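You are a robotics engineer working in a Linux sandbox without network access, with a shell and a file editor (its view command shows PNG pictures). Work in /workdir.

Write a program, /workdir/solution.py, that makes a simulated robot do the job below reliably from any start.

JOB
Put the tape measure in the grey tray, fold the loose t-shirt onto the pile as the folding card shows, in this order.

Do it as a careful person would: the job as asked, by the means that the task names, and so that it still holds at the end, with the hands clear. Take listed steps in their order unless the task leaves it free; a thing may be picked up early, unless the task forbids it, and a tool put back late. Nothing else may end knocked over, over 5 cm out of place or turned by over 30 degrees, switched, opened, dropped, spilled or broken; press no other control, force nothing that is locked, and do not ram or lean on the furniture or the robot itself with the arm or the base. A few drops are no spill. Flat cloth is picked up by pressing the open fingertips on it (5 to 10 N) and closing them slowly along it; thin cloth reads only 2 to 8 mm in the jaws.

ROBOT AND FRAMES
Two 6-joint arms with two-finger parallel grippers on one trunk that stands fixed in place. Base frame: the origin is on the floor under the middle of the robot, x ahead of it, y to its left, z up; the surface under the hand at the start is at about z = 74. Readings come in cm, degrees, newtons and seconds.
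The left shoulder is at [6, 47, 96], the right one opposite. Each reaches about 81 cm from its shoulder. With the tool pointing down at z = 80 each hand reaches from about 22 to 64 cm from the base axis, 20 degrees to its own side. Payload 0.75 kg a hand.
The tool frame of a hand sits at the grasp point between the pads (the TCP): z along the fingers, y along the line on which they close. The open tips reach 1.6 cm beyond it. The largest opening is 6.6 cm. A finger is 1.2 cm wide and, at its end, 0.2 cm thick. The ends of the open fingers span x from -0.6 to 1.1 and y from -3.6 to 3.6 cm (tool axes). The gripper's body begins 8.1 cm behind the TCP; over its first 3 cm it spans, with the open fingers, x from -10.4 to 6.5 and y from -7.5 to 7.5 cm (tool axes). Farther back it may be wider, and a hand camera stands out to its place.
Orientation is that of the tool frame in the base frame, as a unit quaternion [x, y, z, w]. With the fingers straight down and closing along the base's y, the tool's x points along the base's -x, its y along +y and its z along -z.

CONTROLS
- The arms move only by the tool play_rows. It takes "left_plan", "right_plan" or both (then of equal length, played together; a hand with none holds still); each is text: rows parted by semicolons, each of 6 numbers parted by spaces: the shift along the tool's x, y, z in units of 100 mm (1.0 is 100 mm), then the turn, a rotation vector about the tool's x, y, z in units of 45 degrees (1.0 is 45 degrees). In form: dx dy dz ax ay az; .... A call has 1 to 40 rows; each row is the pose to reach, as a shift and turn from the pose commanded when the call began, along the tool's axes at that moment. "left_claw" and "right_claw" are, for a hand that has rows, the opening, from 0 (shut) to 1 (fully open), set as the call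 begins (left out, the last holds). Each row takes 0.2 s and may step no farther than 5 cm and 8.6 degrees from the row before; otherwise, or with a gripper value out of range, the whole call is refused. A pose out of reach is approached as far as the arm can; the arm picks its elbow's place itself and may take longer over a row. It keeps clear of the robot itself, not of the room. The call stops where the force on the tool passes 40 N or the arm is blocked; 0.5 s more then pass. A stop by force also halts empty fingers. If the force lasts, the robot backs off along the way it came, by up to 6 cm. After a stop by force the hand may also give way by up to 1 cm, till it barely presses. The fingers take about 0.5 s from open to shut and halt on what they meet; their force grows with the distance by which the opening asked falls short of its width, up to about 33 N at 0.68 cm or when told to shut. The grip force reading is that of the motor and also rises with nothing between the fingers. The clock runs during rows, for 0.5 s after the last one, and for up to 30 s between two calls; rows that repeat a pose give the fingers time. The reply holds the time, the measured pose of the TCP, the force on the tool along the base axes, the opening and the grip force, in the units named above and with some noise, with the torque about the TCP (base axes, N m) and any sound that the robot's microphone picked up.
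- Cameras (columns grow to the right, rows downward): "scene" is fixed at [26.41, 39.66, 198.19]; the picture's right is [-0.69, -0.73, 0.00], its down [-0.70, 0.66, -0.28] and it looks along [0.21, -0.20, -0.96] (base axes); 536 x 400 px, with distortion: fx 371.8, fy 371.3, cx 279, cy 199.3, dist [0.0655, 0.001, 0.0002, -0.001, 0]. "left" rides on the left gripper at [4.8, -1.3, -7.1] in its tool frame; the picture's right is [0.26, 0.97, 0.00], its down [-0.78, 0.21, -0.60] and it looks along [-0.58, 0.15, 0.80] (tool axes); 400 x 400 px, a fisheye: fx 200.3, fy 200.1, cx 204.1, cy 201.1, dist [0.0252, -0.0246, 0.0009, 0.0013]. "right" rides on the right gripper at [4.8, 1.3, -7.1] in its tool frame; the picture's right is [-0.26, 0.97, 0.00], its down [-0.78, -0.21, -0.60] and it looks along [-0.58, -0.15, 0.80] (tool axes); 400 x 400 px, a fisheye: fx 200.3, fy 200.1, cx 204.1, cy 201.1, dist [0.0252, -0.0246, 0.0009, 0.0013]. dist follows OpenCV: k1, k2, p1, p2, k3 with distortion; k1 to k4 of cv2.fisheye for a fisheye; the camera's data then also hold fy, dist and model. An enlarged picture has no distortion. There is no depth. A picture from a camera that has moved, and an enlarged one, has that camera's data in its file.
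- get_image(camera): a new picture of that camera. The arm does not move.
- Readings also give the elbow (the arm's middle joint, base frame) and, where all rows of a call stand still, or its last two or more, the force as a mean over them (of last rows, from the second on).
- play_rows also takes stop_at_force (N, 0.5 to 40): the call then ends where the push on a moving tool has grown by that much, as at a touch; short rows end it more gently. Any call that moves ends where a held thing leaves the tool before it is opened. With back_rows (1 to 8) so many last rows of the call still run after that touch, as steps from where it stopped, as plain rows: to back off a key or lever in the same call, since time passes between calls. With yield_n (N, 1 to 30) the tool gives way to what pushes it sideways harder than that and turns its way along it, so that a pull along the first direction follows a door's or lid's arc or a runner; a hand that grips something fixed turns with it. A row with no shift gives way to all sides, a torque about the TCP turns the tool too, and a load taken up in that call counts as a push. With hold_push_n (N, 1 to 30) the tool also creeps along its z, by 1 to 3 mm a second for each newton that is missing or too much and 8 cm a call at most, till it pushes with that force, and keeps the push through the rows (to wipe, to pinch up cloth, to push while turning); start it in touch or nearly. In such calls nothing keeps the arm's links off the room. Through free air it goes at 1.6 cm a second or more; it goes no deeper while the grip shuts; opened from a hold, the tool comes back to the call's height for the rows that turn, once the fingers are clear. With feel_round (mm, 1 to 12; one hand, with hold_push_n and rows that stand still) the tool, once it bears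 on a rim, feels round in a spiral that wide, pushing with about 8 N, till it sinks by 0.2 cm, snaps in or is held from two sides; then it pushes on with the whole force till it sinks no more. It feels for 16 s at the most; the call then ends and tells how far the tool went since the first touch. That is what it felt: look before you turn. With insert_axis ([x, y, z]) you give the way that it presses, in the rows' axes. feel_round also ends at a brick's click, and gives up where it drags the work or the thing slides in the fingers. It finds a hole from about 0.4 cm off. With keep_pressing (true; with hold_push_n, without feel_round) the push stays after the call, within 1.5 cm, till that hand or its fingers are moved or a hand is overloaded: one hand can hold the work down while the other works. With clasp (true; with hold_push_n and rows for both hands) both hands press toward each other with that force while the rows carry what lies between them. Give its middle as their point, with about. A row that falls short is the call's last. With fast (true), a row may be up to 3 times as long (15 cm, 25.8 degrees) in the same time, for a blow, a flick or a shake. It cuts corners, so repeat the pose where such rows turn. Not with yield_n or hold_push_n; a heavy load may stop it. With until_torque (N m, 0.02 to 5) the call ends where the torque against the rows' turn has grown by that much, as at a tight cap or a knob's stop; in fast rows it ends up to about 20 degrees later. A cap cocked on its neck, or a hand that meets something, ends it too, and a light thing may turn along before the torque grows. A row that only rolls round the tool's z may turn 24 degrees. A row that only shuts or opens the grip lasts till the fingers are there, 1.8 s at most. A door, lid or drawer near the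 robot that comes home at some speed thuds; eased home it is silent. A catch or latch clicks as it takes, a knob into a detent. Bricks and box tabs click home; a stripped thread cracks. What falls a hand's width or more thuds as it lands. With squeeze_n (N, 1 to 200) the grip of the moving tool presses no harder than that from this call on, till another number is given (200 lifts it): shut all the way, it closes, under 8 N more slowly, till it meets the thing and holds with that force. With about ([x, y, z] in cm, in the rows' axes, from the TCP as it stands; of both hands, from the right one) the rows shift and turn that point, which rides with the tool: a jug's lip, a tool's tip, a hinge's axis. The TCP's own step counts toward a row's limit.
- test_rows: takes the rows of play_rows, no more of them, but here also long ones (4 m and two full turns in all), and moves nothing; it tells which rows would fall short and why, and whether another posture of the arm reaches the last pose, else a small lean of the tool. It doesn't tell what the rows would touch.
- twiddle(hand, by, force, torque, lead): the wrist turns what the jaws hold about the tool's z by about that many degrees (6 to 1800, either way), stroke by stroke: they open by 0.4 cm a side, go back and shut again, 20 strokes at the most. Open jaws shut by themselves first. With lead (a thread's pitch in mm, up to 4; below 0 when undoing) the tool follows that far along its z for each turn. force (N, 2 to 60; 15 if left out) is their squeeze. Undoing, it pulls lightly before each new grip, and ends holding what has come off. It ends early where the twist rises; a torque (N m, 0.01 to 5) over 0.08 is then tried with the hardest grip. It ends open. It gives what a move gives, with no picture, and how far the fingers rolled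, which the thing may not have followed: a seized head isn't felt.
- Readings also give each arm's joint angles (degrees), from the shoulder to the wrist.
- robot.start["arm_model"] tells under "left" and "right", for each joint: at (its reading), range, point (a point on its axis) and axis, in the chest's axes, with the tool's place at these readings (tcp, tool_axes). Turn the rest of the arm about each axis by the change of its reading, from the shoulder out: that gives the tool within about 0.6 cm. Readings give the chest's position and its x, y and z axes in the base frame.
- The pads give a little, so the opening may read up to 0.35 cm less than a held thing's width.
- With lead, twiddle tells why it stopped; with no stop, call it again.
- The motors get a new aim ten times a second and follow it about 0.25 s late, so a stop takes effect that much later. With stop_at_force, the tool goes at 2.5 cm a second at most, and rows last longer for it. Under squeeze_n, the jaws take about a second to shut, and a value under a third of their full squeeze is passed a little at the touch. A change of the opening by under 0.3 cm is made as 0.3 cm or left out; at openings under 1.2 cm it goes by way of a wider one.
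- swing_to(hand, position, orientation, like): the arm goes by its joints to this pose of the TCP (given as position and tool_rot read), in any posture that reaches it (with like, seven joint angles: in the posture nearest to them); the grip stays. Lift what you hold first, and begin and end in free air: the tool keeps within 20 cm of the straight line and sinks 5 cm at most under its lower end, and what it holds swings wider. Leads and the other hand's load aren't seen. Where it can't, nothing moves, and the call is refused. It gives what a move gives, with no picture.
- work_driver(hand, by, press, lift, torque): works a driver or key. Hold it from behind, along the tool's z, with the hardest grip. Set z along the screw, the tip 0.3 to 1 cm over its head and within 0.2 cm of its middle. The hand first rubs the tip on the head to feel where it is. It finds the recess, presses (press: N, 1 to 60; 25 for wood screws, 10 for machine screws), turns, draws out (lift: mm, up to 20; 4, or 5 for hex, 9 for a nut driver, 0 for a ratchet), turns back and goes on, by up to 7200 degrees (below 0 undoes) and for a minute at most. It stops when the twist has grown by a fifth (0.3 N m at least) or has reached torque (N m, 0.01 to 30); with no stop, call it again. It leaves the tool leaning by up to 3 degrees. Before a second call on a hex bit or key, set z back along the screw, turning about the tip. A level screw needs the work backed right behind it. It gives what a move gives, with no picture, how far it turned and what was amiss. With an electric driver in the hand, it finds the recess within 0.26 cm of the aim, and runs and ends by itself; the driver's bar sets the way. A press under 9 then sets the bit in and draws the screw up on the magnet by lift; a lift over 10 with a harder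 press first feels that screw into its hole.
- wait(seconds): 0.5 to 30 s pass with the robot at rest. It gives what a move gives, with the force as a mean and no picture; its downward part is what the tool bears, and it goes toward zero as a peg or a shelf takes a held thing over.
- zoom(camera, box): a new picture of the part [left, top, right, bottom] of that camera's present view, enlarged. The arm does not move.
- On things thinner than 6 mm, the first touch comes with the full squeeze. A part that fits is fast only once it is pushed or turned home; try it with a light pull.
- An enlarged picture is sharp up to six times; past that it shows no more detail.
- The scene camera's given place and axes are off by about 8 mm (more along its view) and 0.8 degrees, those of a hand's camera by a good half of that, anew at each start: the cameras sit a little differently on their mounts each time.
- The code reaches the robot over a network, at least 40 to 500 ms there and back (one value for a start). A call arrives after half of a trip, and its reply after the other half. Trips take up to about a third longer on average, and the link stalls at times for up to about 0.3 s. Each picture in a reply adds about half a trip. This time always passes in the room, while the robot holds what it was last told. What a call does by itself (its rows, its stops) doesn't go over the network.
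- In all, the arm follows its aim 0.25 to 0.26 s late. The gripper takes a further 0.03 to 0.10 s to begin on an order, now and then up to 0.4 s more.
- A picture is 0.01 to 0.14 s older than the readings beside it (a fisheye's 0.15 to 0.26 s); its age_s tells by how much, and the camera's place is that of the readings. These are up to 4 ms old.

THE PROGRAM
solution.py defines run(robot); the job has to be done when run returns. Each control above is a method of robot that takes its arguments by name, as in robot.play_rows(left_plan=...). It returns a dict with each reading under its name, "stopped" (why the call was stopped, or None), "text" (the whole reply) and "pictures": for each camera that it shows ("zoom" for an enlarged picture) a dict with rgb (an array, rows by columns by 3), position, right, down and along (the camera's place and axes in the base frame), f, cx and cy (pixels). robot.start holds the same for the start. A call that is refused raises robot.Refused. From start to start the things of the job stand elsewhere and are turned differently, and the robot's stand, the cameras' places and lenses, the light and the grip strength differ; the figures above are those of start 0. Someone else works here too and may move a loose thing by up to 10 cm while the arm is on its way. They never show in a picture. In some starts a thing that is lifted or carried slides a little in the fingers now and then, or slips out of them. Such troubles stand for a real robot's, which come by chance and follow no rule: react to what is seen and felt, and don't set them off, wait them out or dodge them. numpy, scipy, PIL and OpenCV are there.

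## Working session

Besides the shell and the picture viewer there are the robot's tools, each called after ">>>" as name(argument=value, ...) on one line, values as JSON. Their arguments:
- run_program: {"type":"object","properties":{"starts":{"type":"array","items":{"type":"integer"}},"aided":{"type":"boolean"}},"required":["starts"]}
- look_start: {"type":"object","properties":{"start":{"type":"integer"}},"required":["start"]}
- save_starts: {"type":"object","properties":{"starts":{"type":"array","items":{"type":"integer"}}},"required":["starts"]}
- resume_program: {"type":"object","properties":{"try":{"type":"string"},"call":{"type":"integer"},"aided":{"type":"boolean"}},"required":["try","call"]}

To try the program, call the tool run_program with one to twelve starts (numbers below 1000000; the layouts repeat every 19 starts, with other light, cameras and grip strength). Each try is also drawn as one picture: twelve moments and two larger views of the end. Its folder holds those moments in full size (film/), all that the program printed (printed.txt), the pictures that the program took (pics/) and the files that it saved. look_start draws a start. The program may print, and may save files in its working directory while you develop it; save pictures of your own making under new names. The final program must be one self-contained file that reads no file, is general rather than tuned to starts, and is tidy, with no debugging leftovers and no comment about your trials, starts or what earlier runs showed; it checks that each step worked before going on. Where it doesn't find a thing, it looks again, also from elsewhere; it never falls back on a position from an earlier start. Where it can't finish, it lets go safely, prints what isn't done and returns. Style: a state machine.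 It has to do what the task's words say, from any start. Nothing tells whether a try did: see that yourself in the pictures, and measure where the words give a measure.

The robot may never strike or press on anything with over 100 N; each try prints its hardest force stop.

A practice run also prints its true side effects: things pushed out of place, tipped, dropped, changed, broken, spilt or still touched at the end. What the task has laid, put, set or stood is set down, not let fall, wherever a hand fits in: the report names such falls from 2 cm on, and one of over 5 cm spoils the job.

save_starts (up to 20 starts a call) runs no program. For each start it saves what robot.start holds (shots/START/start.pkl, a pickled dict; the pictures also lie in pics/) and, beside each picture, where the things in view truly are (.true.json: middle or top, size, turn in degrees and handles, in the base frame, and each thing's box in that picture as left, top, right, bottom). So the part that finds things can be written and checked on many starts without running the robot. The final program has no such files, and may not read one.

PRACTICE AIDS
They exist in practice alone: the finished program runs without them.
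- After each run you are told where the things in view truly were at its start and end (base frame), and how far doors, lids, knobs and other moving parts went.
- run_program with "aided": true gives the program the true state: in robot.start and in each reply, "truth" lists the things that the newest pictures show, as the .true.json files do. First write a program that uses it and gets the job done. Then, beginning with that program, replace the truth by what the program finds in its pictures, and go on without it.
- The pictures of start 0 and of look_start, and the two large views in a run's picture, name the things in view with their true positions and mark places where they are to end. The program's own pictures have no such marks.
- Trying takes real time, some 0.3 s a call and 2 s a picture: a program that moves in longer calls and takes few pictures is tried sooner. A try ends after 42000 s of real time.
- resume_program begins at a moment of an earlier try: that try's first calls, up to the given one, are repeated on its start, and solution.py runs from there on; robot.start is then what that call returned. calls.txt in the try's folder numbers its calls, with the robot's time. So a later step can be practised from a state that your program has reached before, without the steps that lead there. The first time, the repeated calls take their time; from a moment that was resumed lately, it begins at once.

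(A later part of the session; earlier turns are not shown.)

```bash
cd /workdir; cat src/d_job.py | head -420
```

```text
# --------------------------------------------------------------------- job

class Job:
    """The state machine: each state does one step and returns the next state."""

    # The hands' poses over the shirt's middle for calibrating: ahead, aside, heading, slope, roll.
    VIEWS = [(-10, 12, 0, 0, 0), (-4, 14, -120, 0, 0), (-3, 12, -90, 45, -90), (-3, 12, -80, 45, 90)]
    # The right hand's places and headings for looking at the tape measure and the tray.
    SURVEYS = [((40, -22, 107), 0), ((38, -14, 104), 40), ((44, -30, 104), -15)]

    # The strip is narrower at the hem than at the shoulders, so that the hem stays hidden in the end.
    STRIP_WIDTHS = 13.3, 18.3
    STRIP_PLACE = Frame(vec(64.3, -0.5), 180)
    # Cloth that the near side's fold takes up, at the sleeve and at the hem.
    SLACK = {"left": 3.15, "right": 1.9}
    # On the way over, the cuff is turned and drawn toward the collar by so much, to make the sleeve lie flat.
    TWIST, PULL = {"left": -65, "right": 0}, {"left": 1.0, "right": 0.0}
    # The hem is drawn wider by so much, less on the side that unrolls more, and laid so far short of the neck.
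    HEM_SPREAD, HEM_SHORT = {"left": 0.7, "right": 1.7}, 1.0
    # The hem's way over: share of the way, height, and the hands' slope and roll.
    HEM_WAY = [(0.13, 7.5, 48, 25), (0.3, 13, 56, 55), (0.5, 16, 60, 90),
               (0.72, 15, 62, 120), (0.92, 11, 64, 152), (1, 7.5, 64, 172), (1, 4.2, 64, 178)]
    # The hands take the packet's fold so far inside its corners, and lean apart by so much.
    PACKET_INSET, LEAN = 3.5, 28
    # The fold's way down onto the pile: how far it is still ahead and up, as shares of the packet's length.
    DESCENT = [(1, 1.13), (0.97, 0.98), (0.65, 0.83), (0.35, 0.58), (0.14, 0.28), (0.07, 0.17)]
    # The packet is laid so far beyond its place, and pulled back in these stages.
    BEYOND = 3.0, 1.3, 0.0
    # It is steered so far to the left of the pile's middle, since it settles to the right when it is let go.
    SETTLING = 0.2

    def __init__(self, robot):
        self.arms = Arms(robot)
        self.eye = Eye(self.arms)
        self.tries = Counter()
        self.undone = {"tape": "the tape measure is not in the tray",
                       "shirt": "the t-shirt does not lie neatly folded on the pile"}
        self.tape = self.tray = None
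        self.pile = self.home = None  # where the pile is, and where it belongs
        self.shirt = self.expected = None  # the shirt as last seen, and as the last step should have left it
        self.aim = self.grip_aside = self.approach = None  # for laying the packet on the pile

    def run(self):
        state = self.calibrate
        while state is not None:
            try:
                state = self.enter(state)
            except (GiveUp, self.arms.robot.Refused) as reason:
                print(f"Stopped in {state.__name__}: {reason}")
                state = None if self.tries["set_down"] > 1 else self.set_down
        print("Not done: " + "; ".join(self.undone.values()) if self.undone else "Done.")

    def enter(self, state):
        self.tries[state.__name__] += 1
        if self.tries[state.__name__] > 6 and state != self.inspect_shirt:
            raise GiveUp("it keeps failing")
        return state()

    # ---- handling cloth

    def holding(self, hands=HANDS, least=0.07):
        return all(least < self.arms.opening(h) < 2.0 for h in hands)

    def hover(self, poses, opening, clearance=0.8):
        """Bring the open hands down from above to just short of their poses."""
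        arms = self.arms
        arms.travel({h: (tip + UP * 7, tool) for h, (tip, tool) in poses.items()}, opening=opening)
        for height, step in ((clearance + 1.5, 3.0), (clearance, 1.0)):
            arms.play({h: [(tip + UP * height, tool)] for h, (tip, tool) in poses.items()}, step=step)

    def press(self, hands, **push):
        """Press the fingertips down; a jolt may end that early, so it is tried twice."""
        return self.arms.stay(hands, 6, **push) or self.arms.stay(hands, 6, **push)

    def astride(self, hand, edge, inward, opening, bite, tilt, roll=90, lean=0):
        """A pose with one fingertip bite inside the cloth's edge and the other outside, lower by tilt."""
        tip = edge + toward(inward) * (bite - opening / 2) + UP * np.sin(np.radians(tilt)) * opening / 2
        return self.arms.level(hand, tip, inward, tilt, roll, lean)

    def gather(self, hands):
        """Close the fingers along the cloth while they press on it; a jolt lifts them, so they then press anew."""
        arms = self.arms
        push = dict(hold_push_n=7, insert_axis=arms.downward(hands))
        for _ in range(3):
            if self.press(hands, **push) and arms.stay(hands, opening=0, **push):
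                return
        arms.stay(hands, opening=0)

    def pinch(self, poses, openings, least):
        """Pinch up the cloth at these poses; a hand that gets too little tries again."""
        arms = self.arms
        for _ in range(3):
            self.hover(poses, [openings[h] for h in poses])
            self.gather(poses)
            self.note("closed")
            poses = {h: pose for h, pose in poses.items() if not self.holding([h], least)}
            if not poses:
                return True
            arms.stay(poses, opening=[openings[h] for h in poses])
            arms.shift({h: UP * 8 for h in poses}, step=3.0)
        return False

    def scoop(self, edges, headings, rolls, slope=45, opening=3.0, depth=3.0):
        """Slide one finger of each hand so deep under an edge, along its heading, and close."""
        arms, starts, ends = self.arms, {}, {}
        for h, edge in edges.items():
            tool = pointing(headings[h], slope, rolls[h])
            finger = tool.apply([0, opening / 2 + 0.1, 0])
            middle = edge + finger * np.sign(finger[2])
            ends[h], tool = arms.reaching(h, middle + toward(headings[h]) * depth, tool)
            starts[h] = middle - toward(headings[h]) * 1.8, tool
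        self.hover(starts, opening, 0.4)
        return (self.press(edges, hold_push_n=5)
                and arms.play({h: [(at(end, arms.tip(h)[2]), arms.rotation(h))] for h, end in ends.items()},
                              step=1.0, hold_push_n=5)
                and arms.stay(edges, opening=0) and self.holding())

    def let_go(self, outward, opening=1.8, distance=4.5, rise=2.0):
        """Open a little, draw the fingers out along those headings and lift the hands."""
        arms = self.arms
        arms.stay(outward, opening=opening)
        arms.move({h: [(arms.tip(h) + toward(heading) * distance + UP * height, arms.rotation(h))
                       for height in (rise, 9)] for h, heading in outward.items()}, step=3.0)

    def put_back(self, poses, state):
        """Take what the hands hold back to where they gripped it, and let it go."""
        self.arms.move({h: [(tip + UP * 0.8, tool)] for h, (tip, tool) in poses.items()}, step=2.0)
        self.arms.stay(poses, opening=4.0)
        self.arms.shift({h: UP * 8 for h in poses}, step=3.0)
        return state

    def slide(self, start, goal, spots, height, push, opening=5.0, detour=0.0):
        """Press on spots of a thing that lies in the frame start and slide it to goal; returns where it got."""
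        arms, pivot = self.arms, np.mean(list(spots.values()), 0)
        swing = wrap(goal.heading - start.heading)
        shares = np.linspace(0, 1, 4 + int(abs(swing) / 10))
        frames = []
        for u in shares:
            middle = start.point(*pivot) * (1 - u) + goal.point(*pivot) * u + detour * np.sin(np.pi * u)
            heading = start.heading + swing * u
            frames.append(Frame(middle - Frame(UP, heading).point(*pivot), heading))
        ways = {}
        for h, spot in spots.items():
            reaches = np.array([frame.point(*spot) - arms.shoulder[h] for frame in frames])
            strain = np.clip(np.linalg.norm(reaches[:, :2], axis=1) - 56, 0.01, None)
            across = heading_of(reaches.T) + 90 - swing * shares
            closing = np.average(across, weights=strain) + swing * shares
            ways[h] = [arms.level(h, frame.point(*spot, height), c) for frame, c in zip(frames, closing)]
        self.hover({h: way[0] for h, way in ways.items()}, opening)
        if self.press(spots, hold_push_n=push):
            arms.play({h: [(at(tip, arms.tip(h)[2]), tool) for tip, tool in way[1:]] for h, way in ways.items()},
                      step=1.7, swing=6, hold_push_n=push)
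        self.note("slid")
        reached = min(frames, key=lambda frame: sum(np.linalg.norm(frame.point(*spot) - at(arms.tip(h), TABLE))
                                                    for h, spot in spots.items()))
        arms.shift({h: UP * 8 for h in spots}, step=3.0)
        return reached

    def rolling(self, tips, headings, slope, motion):
        """For each hand, the roll to grip with and the sense that turns the cloth over toward motion."""
        senses = {h: np.sign(toward(headings[h]) @ toward(motion + 90)) for h in HANDS}
        return {h: self.arms.first_roll(h, tips[h], headings[h], slope, senses[h]) for h in HANDS}, senses

    def carry(self, ways, step=3.0, exactly=False):
        """Take both hands through their poses; a second move makes up for the joints' lag."""
        arms = self.arms
        ways = {h: arms.unwound(h, [arms.reaching(h, *pose) for pose in ways[h]]) for h in HANDS}
        if not arms.play(ways, step=step, swing=12, fast=True):
            gaps = sum(np.linalg.norm([tip - arms.tip(h) for tip, _ in ways[h]], axis=1) for h in HANDS)
            if not arms.play({h: way[gaps.argmin():] for h, way in ways.items()}, step=2.0):
                raise GiveUp("the hands are held up")
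        if exactly:
            arms.play({h: way[-1:] for h, way in ways.items()}, step=1.5)

    def pile_outline(self):
        return self.pile.polygon(rectangle(PILE_LENGTH + 2, PILE_WIDTH + 1.5))

    # ---- getting ready

    def calibrate(self):
        """Look at the spread shirt with every camera, to learn how cameras and arms are off."""
        self.see_spread_shirt()
        shots = [("scene", self.eye.latest, None)]
        middle = self.shirt.point(SHIRT_LENGTH / 2, 0, 14)
        for ahead, aside, heading, slope, roll in self.VIEWS:
            self.arms.travel({h: (middle + vec(ahead, side * aside, 0), pointing(side * heading, slope, side * roll))
                              for h, side in SIDE.items()})
            self.arms.stay(HANDS)
            shots += [(h, *self.eye.shot(h)) for h in HANDS]
        return self.take_tape if self.eye.calibrate(self.shirt, shots) else self.calibrate

    # ---- the tape measure

    def see_tape_and_tray(self):
        tape = tray = None
        for tip, heading in self.SURVEYS:
            self.arms.travel({"right": (vec(*tip), pointing(heading))}, opening=OPEN)
            picture = self.eye.from_hand("right")
            tape, tray = find_tape(picture) if tape is None else tape, tray or find_tray(picture)
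            if tape is not None and tray:
                break
        corner = area(22, 66, -46, 2)
        self.tape = self.eye.find("the tape measure", find_tape, corner) if tape is None else tape
        self.tray = tray or self.eye.find("the tray", find_tray, corner)

    def tape_is_in_tray(self):
        self.see_tape_and_tray()
        return (abs(self.tray.local(self.tape)) < (vec(*TRAY_SIZE) - TAPE_WIDTH) / 2 + 0.4).all()

    def take_tape(self):
        arms = self.arms
        if self.tape_is_in_tray():
            del self.undone["tape"]
            return self.spread_face_down
        tool = pointing(wrap(2 * (heading_of(self.tray.origin - self.tape) - 40)) / 2 + 40)
        self.hover({"right": arms.reaching("right", self.tape + UP * 2, tool)}, OPEN)
        near = find_tape(self.eye.from_hand("right"))
        self.note("near", near, self.tape)
        if near is None or np.linalg.norm(near - self.tape) > 1.5:
            return self.back_off(self.take_tape)
        arms.move({"right": [(near + UP * 0.6, tool)]}, step=0.8, stop_at_force=12)
        if arms.tip("right")[2] > TABLE + 1.5:
            return self.back_off(self.take_tape)
        arms.stay(["right"], opening=0)
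        if not self.has_tape():
            return self.back_off(self.take_tape)
        return self.put_tape

    def has_tape(self):
        return abs(self.arms.opening("right") - TAPE_WIDTH) < 0.6

    def back_off(self, state):
        self.arms.stay(["right"], opening=OPEN)
        self.arms.shift({"right": UP * 9})
        return state

    def put_tape(self):
        """Carry the tape just above the tray's rim and set it down inside."""
        arms = self.arms
        grip, tool = arms.tip("right"), arms.rotation("right")
        heading = heading_of(tool.apply([-1, 0, 0]))
        turned = pointing(heading + wrap(2 * (self.tray.heading + 90 - heading)) / 2)
        carry, floor = grip[2] + TRAY_HEIGHT + 1.3, grip[2] + TRAY_FLOOR
        arms.move({"right": [(at(grip, carry), tool)]}, step=1.5)
        arms.move({"right": [(at(grip, carry), tool), (at(self.tray.origin, carry), turned)]}, step=2.5)
        self.note("carried")
        if not self.has_tape():
            return self.back_off(self.take_tape)
        arms.move({"right": [(at(self.tray.origin, carry - 0.9), turned)]}, step=1.0)
        arms.move({"right": [(at(self.tray.origin, floor), turned)]}, step=0.8, stop_at_force=10)
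        self.note("lowered", floor)
        if arms.tip("right")[2] > floor + 1.0 and self.has_tape():
            arms.move({"right": [(at(self.tray.origin, carry), turned), (at(grip, carry), tool)]}, step=2.5)
            arms.move({"right": [(grip, tool)]}, step=1.0)
        arms.stay(["right"], opening=TAPE_WIDTH + 1.0)
        arms.shift({"right": UP * 9})
        return self.take_tape

    # ---- the shirt

    def see_spread_shirt(self):
        def finder(picture):
            shirt = find_spread_shirt(picture)
            pile = shirt and find_block(picture, PILE_LEVEL, 300, 700, [shirt.polygon(whole_shirt())])
            return pile and (Cloth(shirt, whole_shirt, (), 0.3), Frame(pile[0].origin, wrap(4 * pile[0].heading) / 4))

        self.shirt, self.pile = self.eye.find("the shirt or the pile", finder, area(22, 74, -18, 62))

    def see_shirt(self, guess):
        (x0, y0), (x1, y1) = guess.outline().min(0) - 4, guess.outline().max(0) + 4
        self.shirt = self.eye.find("the shirt, lying as it should,",
                                   lambda picture: guess.found_in(picture, [self.pile_outline()]), area(x0, x1, y0, y1))
        self.note("seen", self.shirt.origin, self.shirt.heading, self.shirt.sizes)

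    def inspect_shirt(self):
        """See whether the last step has worked; the shirt's form and place decide the next one."""
        try:
            self.see_shirt(self.expected)
        except GiveUp:
            self.see_shirt(self.shirt)
        shirt = self.shirt
        if shirt.shape is whole_shirt:
            return self.spread_face_down
        if shirt.shape is one_side_in:
            return self.fold_near_side
        if shirt.shape is strip:
            placed = shirt.is_near(self.STRIP_PLACE, 1.8 + 0.3 * self.tries["swing_strip"], 12)
            return self.fold_hem if placed else self.swing_strip
        placed = shirt.is_near(self.packet_place(), 1.8 + 0.3 * self.tries["shift_packet"], 10)
        return self.fetch_pile if placed else self.shift_packet

    def tray_edge(self):
        return self.tray.polygon(rectangle(*TRAY_SIZE))[:, 1].max()

    def lane(self):
        """Where the shirt's middle goes when it lies crosswise between the tray and the pile."""
        pile = self.pile.polygon(rectangle(PILE_LENGTH, PILE_WIDTH))[:, 1].min()
        return min(max(6.6, self.tray_edge() + 28), pile - 25)

    def packet_place(self):
        return Frame(vec(34, max(self.tray_edge() + 13, -7.5)), 180)

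    def is_bare(self, spot):
        """Whether the table shows at a spot under the right hand, or a layer of cloth has stayed behind there."""
        plan = Plan(self.eye.from_hand("right"), FLAT_CLOTH)
        share = plan.cloth[np.linalg.norm(plan.places - spot[:2], axis=2) < 1.0].mean()
        self.note("bare", share)
        return share < 0.6

    def spread_face_down(self):
        """Lift the shirt by the line of its first side fold and lay it crosswise, face down with that side in."""
        arms = self.arms
        self.see_spread_shirt()
        shirt, at_hem, at_top = self.shirt, self.STRIP_WIDTHS[0] / 2 + 2.3, self.STRIP_WIDTHS[1] / 2 - 0.1
        poses = {"left": arms.level("left", shirt.point(shoulder_line(at_top) - 1.8, at_top), shirt.heading + 90),
                 "right": self.astride("right", shirt.point(0, at_hem), shirt.heading + 8, OPEN, 5.5, 5, -90)}
        if not self.pinch(poses, {"left": 4.0, "right": OPEN}, 0.205):
            return self.put_back(poses, self.spread_face_down)
        self.note("pinched")
        left, right = arms.tip("left"), arms.tip("right")
        arms.shift({"left": UP * 4, "right": UP * 7 + toward(shirt.heading) * 5}, step=3.0)
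        if not (self.holding() and self.is_bare(shirt.point(2.5, at_hem + 1.5))):
            return self.put_back(poses, self.spread_face_down)
        span, y = np.linalg.norm(left - right), self.lane()

        def carry(*stations, step):
            self.carry({h: [(at(place + toward(heading) * SIDE[h] * span / 2, TABLE + height),
                             pointing(heading) if h == "left" else pointing(heading, slope, -90))
                            for place, height, heading, slope in stations] for h in HANDS}, step)

        carry(((left + right) / 2 + vec(-3, -4, 0), 17, shirt.heading + 6, 20), (vec(38, y + 4, 0), 33, 40, 30),
              (vec(28, y, 0), 39, 78, 35), (vec(20.5, y, 0), 39, 90, 35), step=4.5)
        carry(*[(vec(x, y, 0), height, 90, 35) for x, height in
                ((21, 31), (31, 29.5), (41, 22), (55, 10), (59, 4.5), (63, 2.5))], step=3.2)
        self.note("laid")
        self.let_go({"left": 60, "right": -90}, 2.0, 3.0, 3.0)
        self.expected = Cloth(Frame(vec(58, y - 21.5), 92), one_side_in, vec(*self.STRIP_WIDTHS) / 2, 0.6)
        return self.inspect_shirt

    def fold_near_side(self):
        """Fold the other side in, by its cuff and its corner of the hem."""
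        shirt = self.expected = self.shirt

        def corner(outward):
            reach = shirt.edge @ outward
            return shirt.edge[reach > reach.max() - 0.3].mean(0)

        opening, slants = 4.5, {"left": 0, "right": 40}
        headings = {"left": shirt.heading - 158, "right": shirt.heading}
        edges = {"left": shirt.point(*corner((0.25, 0.97)) + (1.5, -2.4)),
                 "right": shirt.point(*corner((-0.7, 0.7)) + (0, -0.4))}
        rolls, senses = self.rolling(edges, headings, 40, shirt.heading - 90)
        poses = {h: self.astride(h, edges[h], headings[h] - slants[h], opening, bite, tilt, rolls[h])
                 for h, bite, tilt in (("left", 2.4, 2), ("right", 3.0, 4))}
        if not self.pinch(poses, dict.fromkeys(HANDS, opening), 0.15):
            return self.put_back(poses, self.inspect_shirt)
        grips, inward = {h: shirt.local(poses[h][0]) for h in HANDS}, {"left": 0.5, "right": 3.0}
        self.note("pinched", grips)
        self.carry({h: [(shirt.point(*grips[h] - (0, inward[h] * share), height),
                         pointing(headings[h], slope, rolls[h] + senses[h] * slants[h]))
                        for share, height, slope in ((0.35, 3.5, 15), (1, 5, 40))] for h in HANDS}, step=2.0)
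        if not self.holding():
            return self.put_back(poses, self.inspect_shirt)
        ways = {h: [] for h in HANDS}
        for h, (s, t) in grips.items():
            width, beyond = (np.interp(s, (0, SHIRT_LENGTH), ends) for ends in (self.STRIP_WIDTHS, shirt.sizes))
            crease = np.clip(width - beyond, width / 2 - 1.2, width / 2 + 1.2) + self.SLACK[h]
            radius = t - crease
            for u in np.arange(2, 9) / 8:
                height = max(0.75 * radius * np.sin(np.pi * u), 5.0 - 2.6 * u)
                reach = min(crease + radius * np.cos(np.pi * u), t - inward[h])
                roll = rolls[h] + senses[h] * (slants[h] + (172 - slants[h]) * u)
                ways[h].append((shirt.point(s + u * self.PULL[h], reach, height),
                                pointing(headings[h] + u * self.TWIST[h], 40, roll)))
        self.carry(ways)
        self.note("folded")
        self.let_go({h: headings[h] + self.TWIST[h] + 180 for h in HANDS})
        self.expected = Cloth(shirt, strip, (*self.STRIP_WIDTHS, SHIRT_LENGTH - 1.5), 1.1)
        return self.inspect_shirt

    def swing_strip(self):
        """Turn the strip so that it lies between the hands with the collar nearest."""
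        spots, detour = {"left": (29, -4.5), "right": (10, 3.5)}, vec(0, self.lane() - 3.6, 0)
        if self.shirt.is_near(self.STRIP_PLACE, 10, 45):
            detour *= 0
        self.expected = self.shirt.moved(self.slide(self.shirt, self.STRIP_PLACE, spots, 0.8, 4, detour=detour))
        return self.inspect_shirt

    def fold_hem(self):
        """Take the hem by its corners and fold it up to the collar."""
        arms = self.arms
        shirt = self.expected = self.shirt
        edges = {h: shirt.point(3.5, -SIDE[h] * crossing(shirt.edge, (3.5, 0), -90 * SIDE[h])) for h in HANDS}
        headings = {h: shirt.heading - 180 - 70 * SIDE[h] for h in HANDS}
        rolls, senses = self.rolling(edges, headings, 45, shirt.heading)
        gripped = self.scoop(edges, headings, rolls)
        self.note("scooped")
        grips = {h: shirt.local(arms.tip(h)) + (0, -SIDE[h] * self.HEM_SPREAD[h]) for h in HANDS}
        if gripped:
            arms.move({h: [(shirt.point(*grips[h], 4), arms.rotation(h))] for h in HANDS}, step=2.0)
        if not (gripped and self.holding()):
            arms.move({h: [(shirt.point(*grips[h], 2), arms.rotation(h))] for h in HANDS}, step=2.0)
            self.let_go({h: headings[h] + 180 for h in HANDS}, 3.0)
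            return self.inspect_shirt
        length, ways = shirt.sizes[2], {h: [] for h in HANDS}
        for h, (s, t) in grips.items():
            way = length - self.HEM_SHORT - 2 * s
            for share, height, slope, roll in self.HEM_WAY:
                heading = headings[h] - SIDE[h] * 40 * share
                ways[h].append((shirt.point(s + way * share, t, height),
                                pointing(heading, slope, rolls[h] + senses[h] * roll)))
        self.carry(ways, exactly=True)
        self.note("folded")
        self.let_go({h: shirt.heading - 110 * SIDE[h] for h in HANDS})
        self.expected = Cloth(Frame(shirt.point(length - 10.4, 0), shirt.heading), packet, (20.5, 18.0), 1.6)
        return self.inspect_shirt

    def shift_packet(self):
        """Slide the folded shirt aside, to make room for the pile."""
```

```bash
cd /workdir; cat src/d_job.py | sed -n 420,600p; cat src/e_run.py
```

```text
        """Slide the folded shirt aside, to make room for the pile."""
        reached = self.slide(self.shirt, self.packet_place(), {"right": (-4, 0)}, 1.2, 5, OPEN)
        self.expected = self.shirt.moved(reached)
        return self.inspect_shirt

    # ---- the pile

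    def see_pile(self, level, leave_out=()):
        """Look for the pile near where it was left, first from above."""
        def finder(picture):
            return find_block(picture, level, 300, 900, leave_out, near)

        near = self.pile.origin
        frame, points = finder(self.eye.from_above("left", near)) or self.eye.find("the pile", finder, around(near, 19))
        heading = self.pile.heading + wrap(4 * (frame.heading - self.pile.heading)) / 4
        self.pile = fit_outline(points, packet, Frame(frame.origin, heading), (21.5, 19))[0]
        self.note("pile", self.pile.origin, self.pile.heading)

    def fetch_pile(self):
        """Slide the pile next to the folded shirt, where both hands reach it."""
        beside = self.shirt.polygon(packet(21.5, 19.5))
        self.see_pile(PILE_LEVEL, [beside])
        self.home = self.home or self.pile
        goal = Frame(vec(41.5, beside[:, 1].max() + 13.5), -17)
        if self.pile.is_near(goal, 1.6 + 0.2 * self.tries["fetch_pile"], 5 + self.tries["fetch_pile"]):
            return self.lift_packet
        self.undone["pile"] = "the pile is not back in its place"
        self.pile = self.slide(self.pile, goal, {"left": (1, 0)}, PILE_HEIGHT, 9, OPEN)
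        return self.fetch_pile

    def carry_packet(self, stations, step, exactly=False):
        """Take the packet's fold through stations: (frame, s, height, the hands' slope)."""
        self.carry({h: [self.arms.level(h, frame.point(s, -SIDE[h] * self.grip_aside, height), frame.heading,
                                        slope, -90 * SIDE[h], -self.LEAN)
                        for frame, s, height, slope in stations] for h in HANDS}, step, exactly)

    def lift_packet(self):
        """Take the folded shirt by its fold; hanging from there, it can be laid down the other way up."""
        self.see_shirt(self.shirt)
        shirt = self.expected = self.shirt
        sides = [crossing(shirt.edge, (3 - shirt.sizes[0] / 2, 0), heading) for heading in (90, -90)]
        middle, self.grip_aside = (sides[0] - sides[1]) / 2, np.mean(sides) - self.PACKET_INSET
        end = -np.mean([crossing(shirt.edge, (0, middle + side * self.grip_aside), 180) for side in (-1, 1)])
        fold, opening, tilt = Frame(shirt.point(end, middle), shirt.heading), 5.0, 12
        poses = {h: self.astride(h, fold.point(0, -SIDE[h] * self.grip_aside), fold.heading, opening, 3.2, tilt,
                                 -90 * SIDE[h], -self.LEAN) for h in HANDS}
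        if not self.pinch(poses, dict.fromkeys(HANDS, opening), 0.25):
            return self.put_back(poses, self.inspect_shirt)
        self.note("pinched", end, self.grip_aside)
        self.carry_packet([(fold, 2.5, 4, tilt), (fold, 5, 8, tilt / 3)], 2.6)
        if not self.holding():
            return self.put_back(poses, self.inspect_shirt)
        self.approach = [(fold, 9, 16, 0), (fold, 10, PILE_HEIGHT + shirt.sizes[0] + 3.5, 0)]
        self.aim = Frame(self.pile.point(1.5 - shirt.sizes[0] / 2, -0.3), self.pile.heading + 180)
        return self.lay_packet

    def station(self, ahead, up, beyond=BEYOND[0], heading=None):
        """The fold's station on its way down onto the pile."""
        length = self.shirt.sizes[0]
        return (Frame(self.aim.origin, self.aim.heading if heading is None else heading),
                -beyond - (length - 0.6) * ahead, PILE_HEIGHT + 2.2 + (length - 1.7) * up, -26 * max(1 - up, 0))

    def lay_packet(self):
        """Draw the hanging shirt onto the pile, collar first, but keep its fold clear of the pile."""
        first, *others = (self.station(*shares) for shares in self.DESCENT)
        self.carry_packet(self.approach + [first], 4.0, exactly=True)
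        self.note("over")
        self.carry_packet(others, 3.5, exactly=True)
        self.note("laid")
        return self.align_packet

    def see_sides(self, beyond):
        """How far the laid shirt reaches to the left and the right: with its shoulders, and with any part."""
        pictures = {h: self.eye.placed(h, *self.eye.shot(h)) for h in HANDS}
        across = Frame(self.pile.point(8 + beyond, 0), self.pile.heading)
        sides = [vec(*(find_side(pictures[h], across, SIDE[h], above) for h in HANDS))
                 for above in (PILE_HEIGHT + 0.6, -2)]
        self.note("shoulders", np.ravel(sides))
        return sides

    def askew(self, shoulders, widest):
        """By what angle the laid shirt lies to the left; what reaches over the pile's edge counts as a shoulder."""
        shoulders = np.where(np.isnan(shoulders), widest, shoulders)
        left, right = shoulders + (widest - shoulders) * np.clip(widest - PILE_WIDTH / 2, 0, 1)
        return np.degrees(np.nan_to_num((left - right) / 2 - self.SETTLING) / (self.shirt.sizes[0] - 2))

    def align_packet(self):
        """Pull the shirt into its place, steering it to the pile's middle; if a flap hangs down, lay it anew."""
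        square = self.pile.heading + 180
        shoulders, widest = self.see_sides(self.BEYOND[0])
        for begin, end in zip(self.BEYOND, self.BEYOND[1:]):
            steered = np.clip(self.aim.heading - 1.2 * self.askew(shoulders, widest), square - 8, square + 8)
            self.carry_packet([self.station(*self.DESCENT[-1], begin + (end - begin) * u,
                                            np.interp(u, (0, 0.6), (self.aim.heading, steered)))
                               for u in (0.3, 0.65, 1)], 0.6, exactly=True)
            self.aim = Frame(self.aim.origin, steered)
            self.note("steered", steered - square)
            shoulders, widest = self.see_sides(end)
        flaps = widest > np.fmax(shoulders + 0.5, PILE_WIDTH / 2 + 1.3)
        if flaps.any() and self.holding() and self.tries["lay_packet"] < 3:
            self.approach = [self.station(*shares, 0) for shares in self.DESCENT[-2:0:-1]]
            self.aim = Frame(self.aim.origin, square + flaps @ (-2, 2))
            return self.lay_packet
        self.carry_packet([self.station(0, 0, 0)], 1.5)
        self.note("lowered")
        self.let_go(dict.fromkeys(HANDS, self.aim.heading), 3.0, 3.0, 1.8)
        return self.check_stack if np.isfinite(shoulders).any() else self.inspect_shirt

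    def check_stack(self):
        """Look down on the pile: nothing of the shirt may reach far over its edges."""
        self.eye.step_aside(around(self.pile.origin, 12), ["right"])
        for turned in (20, -10):
            picture = self.eye.from_above("left", self.pile.origin, turned)
            block = find_block(picture, PILE_HEIGHT + 1.2, 300, 900, near=self.pile.origin)
            if block is not None:
                beyond = abs(self.pile.local(block[1]) - (PILE_OFFSET, 0)) - vec(PILE_LENGTH, PILE_WIDTH) / 2
                self.note("beyond", beyond.max(0))
                if (beyond < (3.0, 2.0)).all():
                    del self.undone["shirt"]
                    break
        return self.return_pile

    def return_pile(self):
        self.see_pile(STACK_LEVEL)
        way, swing = self.pile.local(self.home.origin), wrap(self.home.heading - self.pile.heading)
        if np.linalg.norm(way) < 1.6 + 0.3 * self.tries["return_pile"] and abs(swing) < 15:
            self.undone.pop("pile", None)
            return self.finish
        self.push_pile(way, swing)
        return self.return_pile

    def push_pile(self, way, swing):
        """Push the pile by the foot of one side, with open fingers, as far along way as that side allows."""
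        arms, start = self.arms, self.pile
        slant = heading_of(way) - swing / 2
        normal = 90 * round(slant / 90)
        depth, breadth = np.roll(vec(PILE_LENGTH, PILE_WIDTH) / 2, round(normal / 90))
        slant, length = np.clip(slant - normal, -28, 28), max(np.linalg.norm(way), abs(swing) / 8)
        offset = -(PILE_DRAG ** 2 * np.radians(swing) / length / np.cos(np.radians(slant))
                   + depth * np.tan(np.radians(slant)))
        spot = Frame(vec(PILE_OFFSET, 0), normal).point(-depth - 0.8, np.clip(offset, 5 - breadth, breadth - 5))
        way = toward(start.heading + normal + slant + swing / 2) * length

        def pose(share, roll, back=0.0, height=1.2):
            frame = Frame(start.origin + way * share, start.heading + swing * share)
            tip = frame.point(*spot[:2], height) - toward(frame.heading + normal) * back
            tool = pointing(frame.heading + normal, 15, roll)
            return arms.reaching("left", tip, tool, tool.apply([0, 1, 0]))

        roll = 180 if abs(arms.angles("left", *pose(0.5, 0))[5]) > 130 else 0
        self.hover({"left": pose(0, roll, 3.2)}, OPEN, 0.0)
        arms.play({"left": [pose(share, roll) for share in np.linspace(0, 1, 5)]}, step=1.7)
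        self.note("pushed")
        arms.play({"left": [pose(1, roll, 3), pose(1, roll, 4, 12)]}, step=3.0)
        self.pile = Frame(start.origin + way, start.heading + swing)

    # ---- ending

    def finish(self):
        """Check that the tape measure is still in the tray, and take the hands clear of everything."""
        if not self.tape_is_in_tray():
            self.undone["tape"] = "the tape measure is not in the tray"
        self.eye.step_aside(area(22, 74, -40, 62))

    def set_down(self):
        """The job cannot go on: lower what the hands hold, let go, and see to the pile."""
        arms = self.arms
        hands = [h for h in HANDS if arms.shut[h]]
        for _ in range(3):
            if hands and max(arms.tip(h)[2] for h in hands) > TABLE + 2.5:
                arms.move({h: [(at(arms.tip(h), TABLE + 1.5), arms.rotation(h))] for h in hands},
                          step=1.0, stop_at_force=12)
        arms.stay(HANDS, opening=OPEN)
        arms.shift({h: UP * max(TABLE + 20 - arms.tip(h)[2], 0) for h in HANDS})
        return self.return_pile if "pile" in self.undone and not self.tries["return_pile"] else None


def run(robot):
    Job(robot).run()
```

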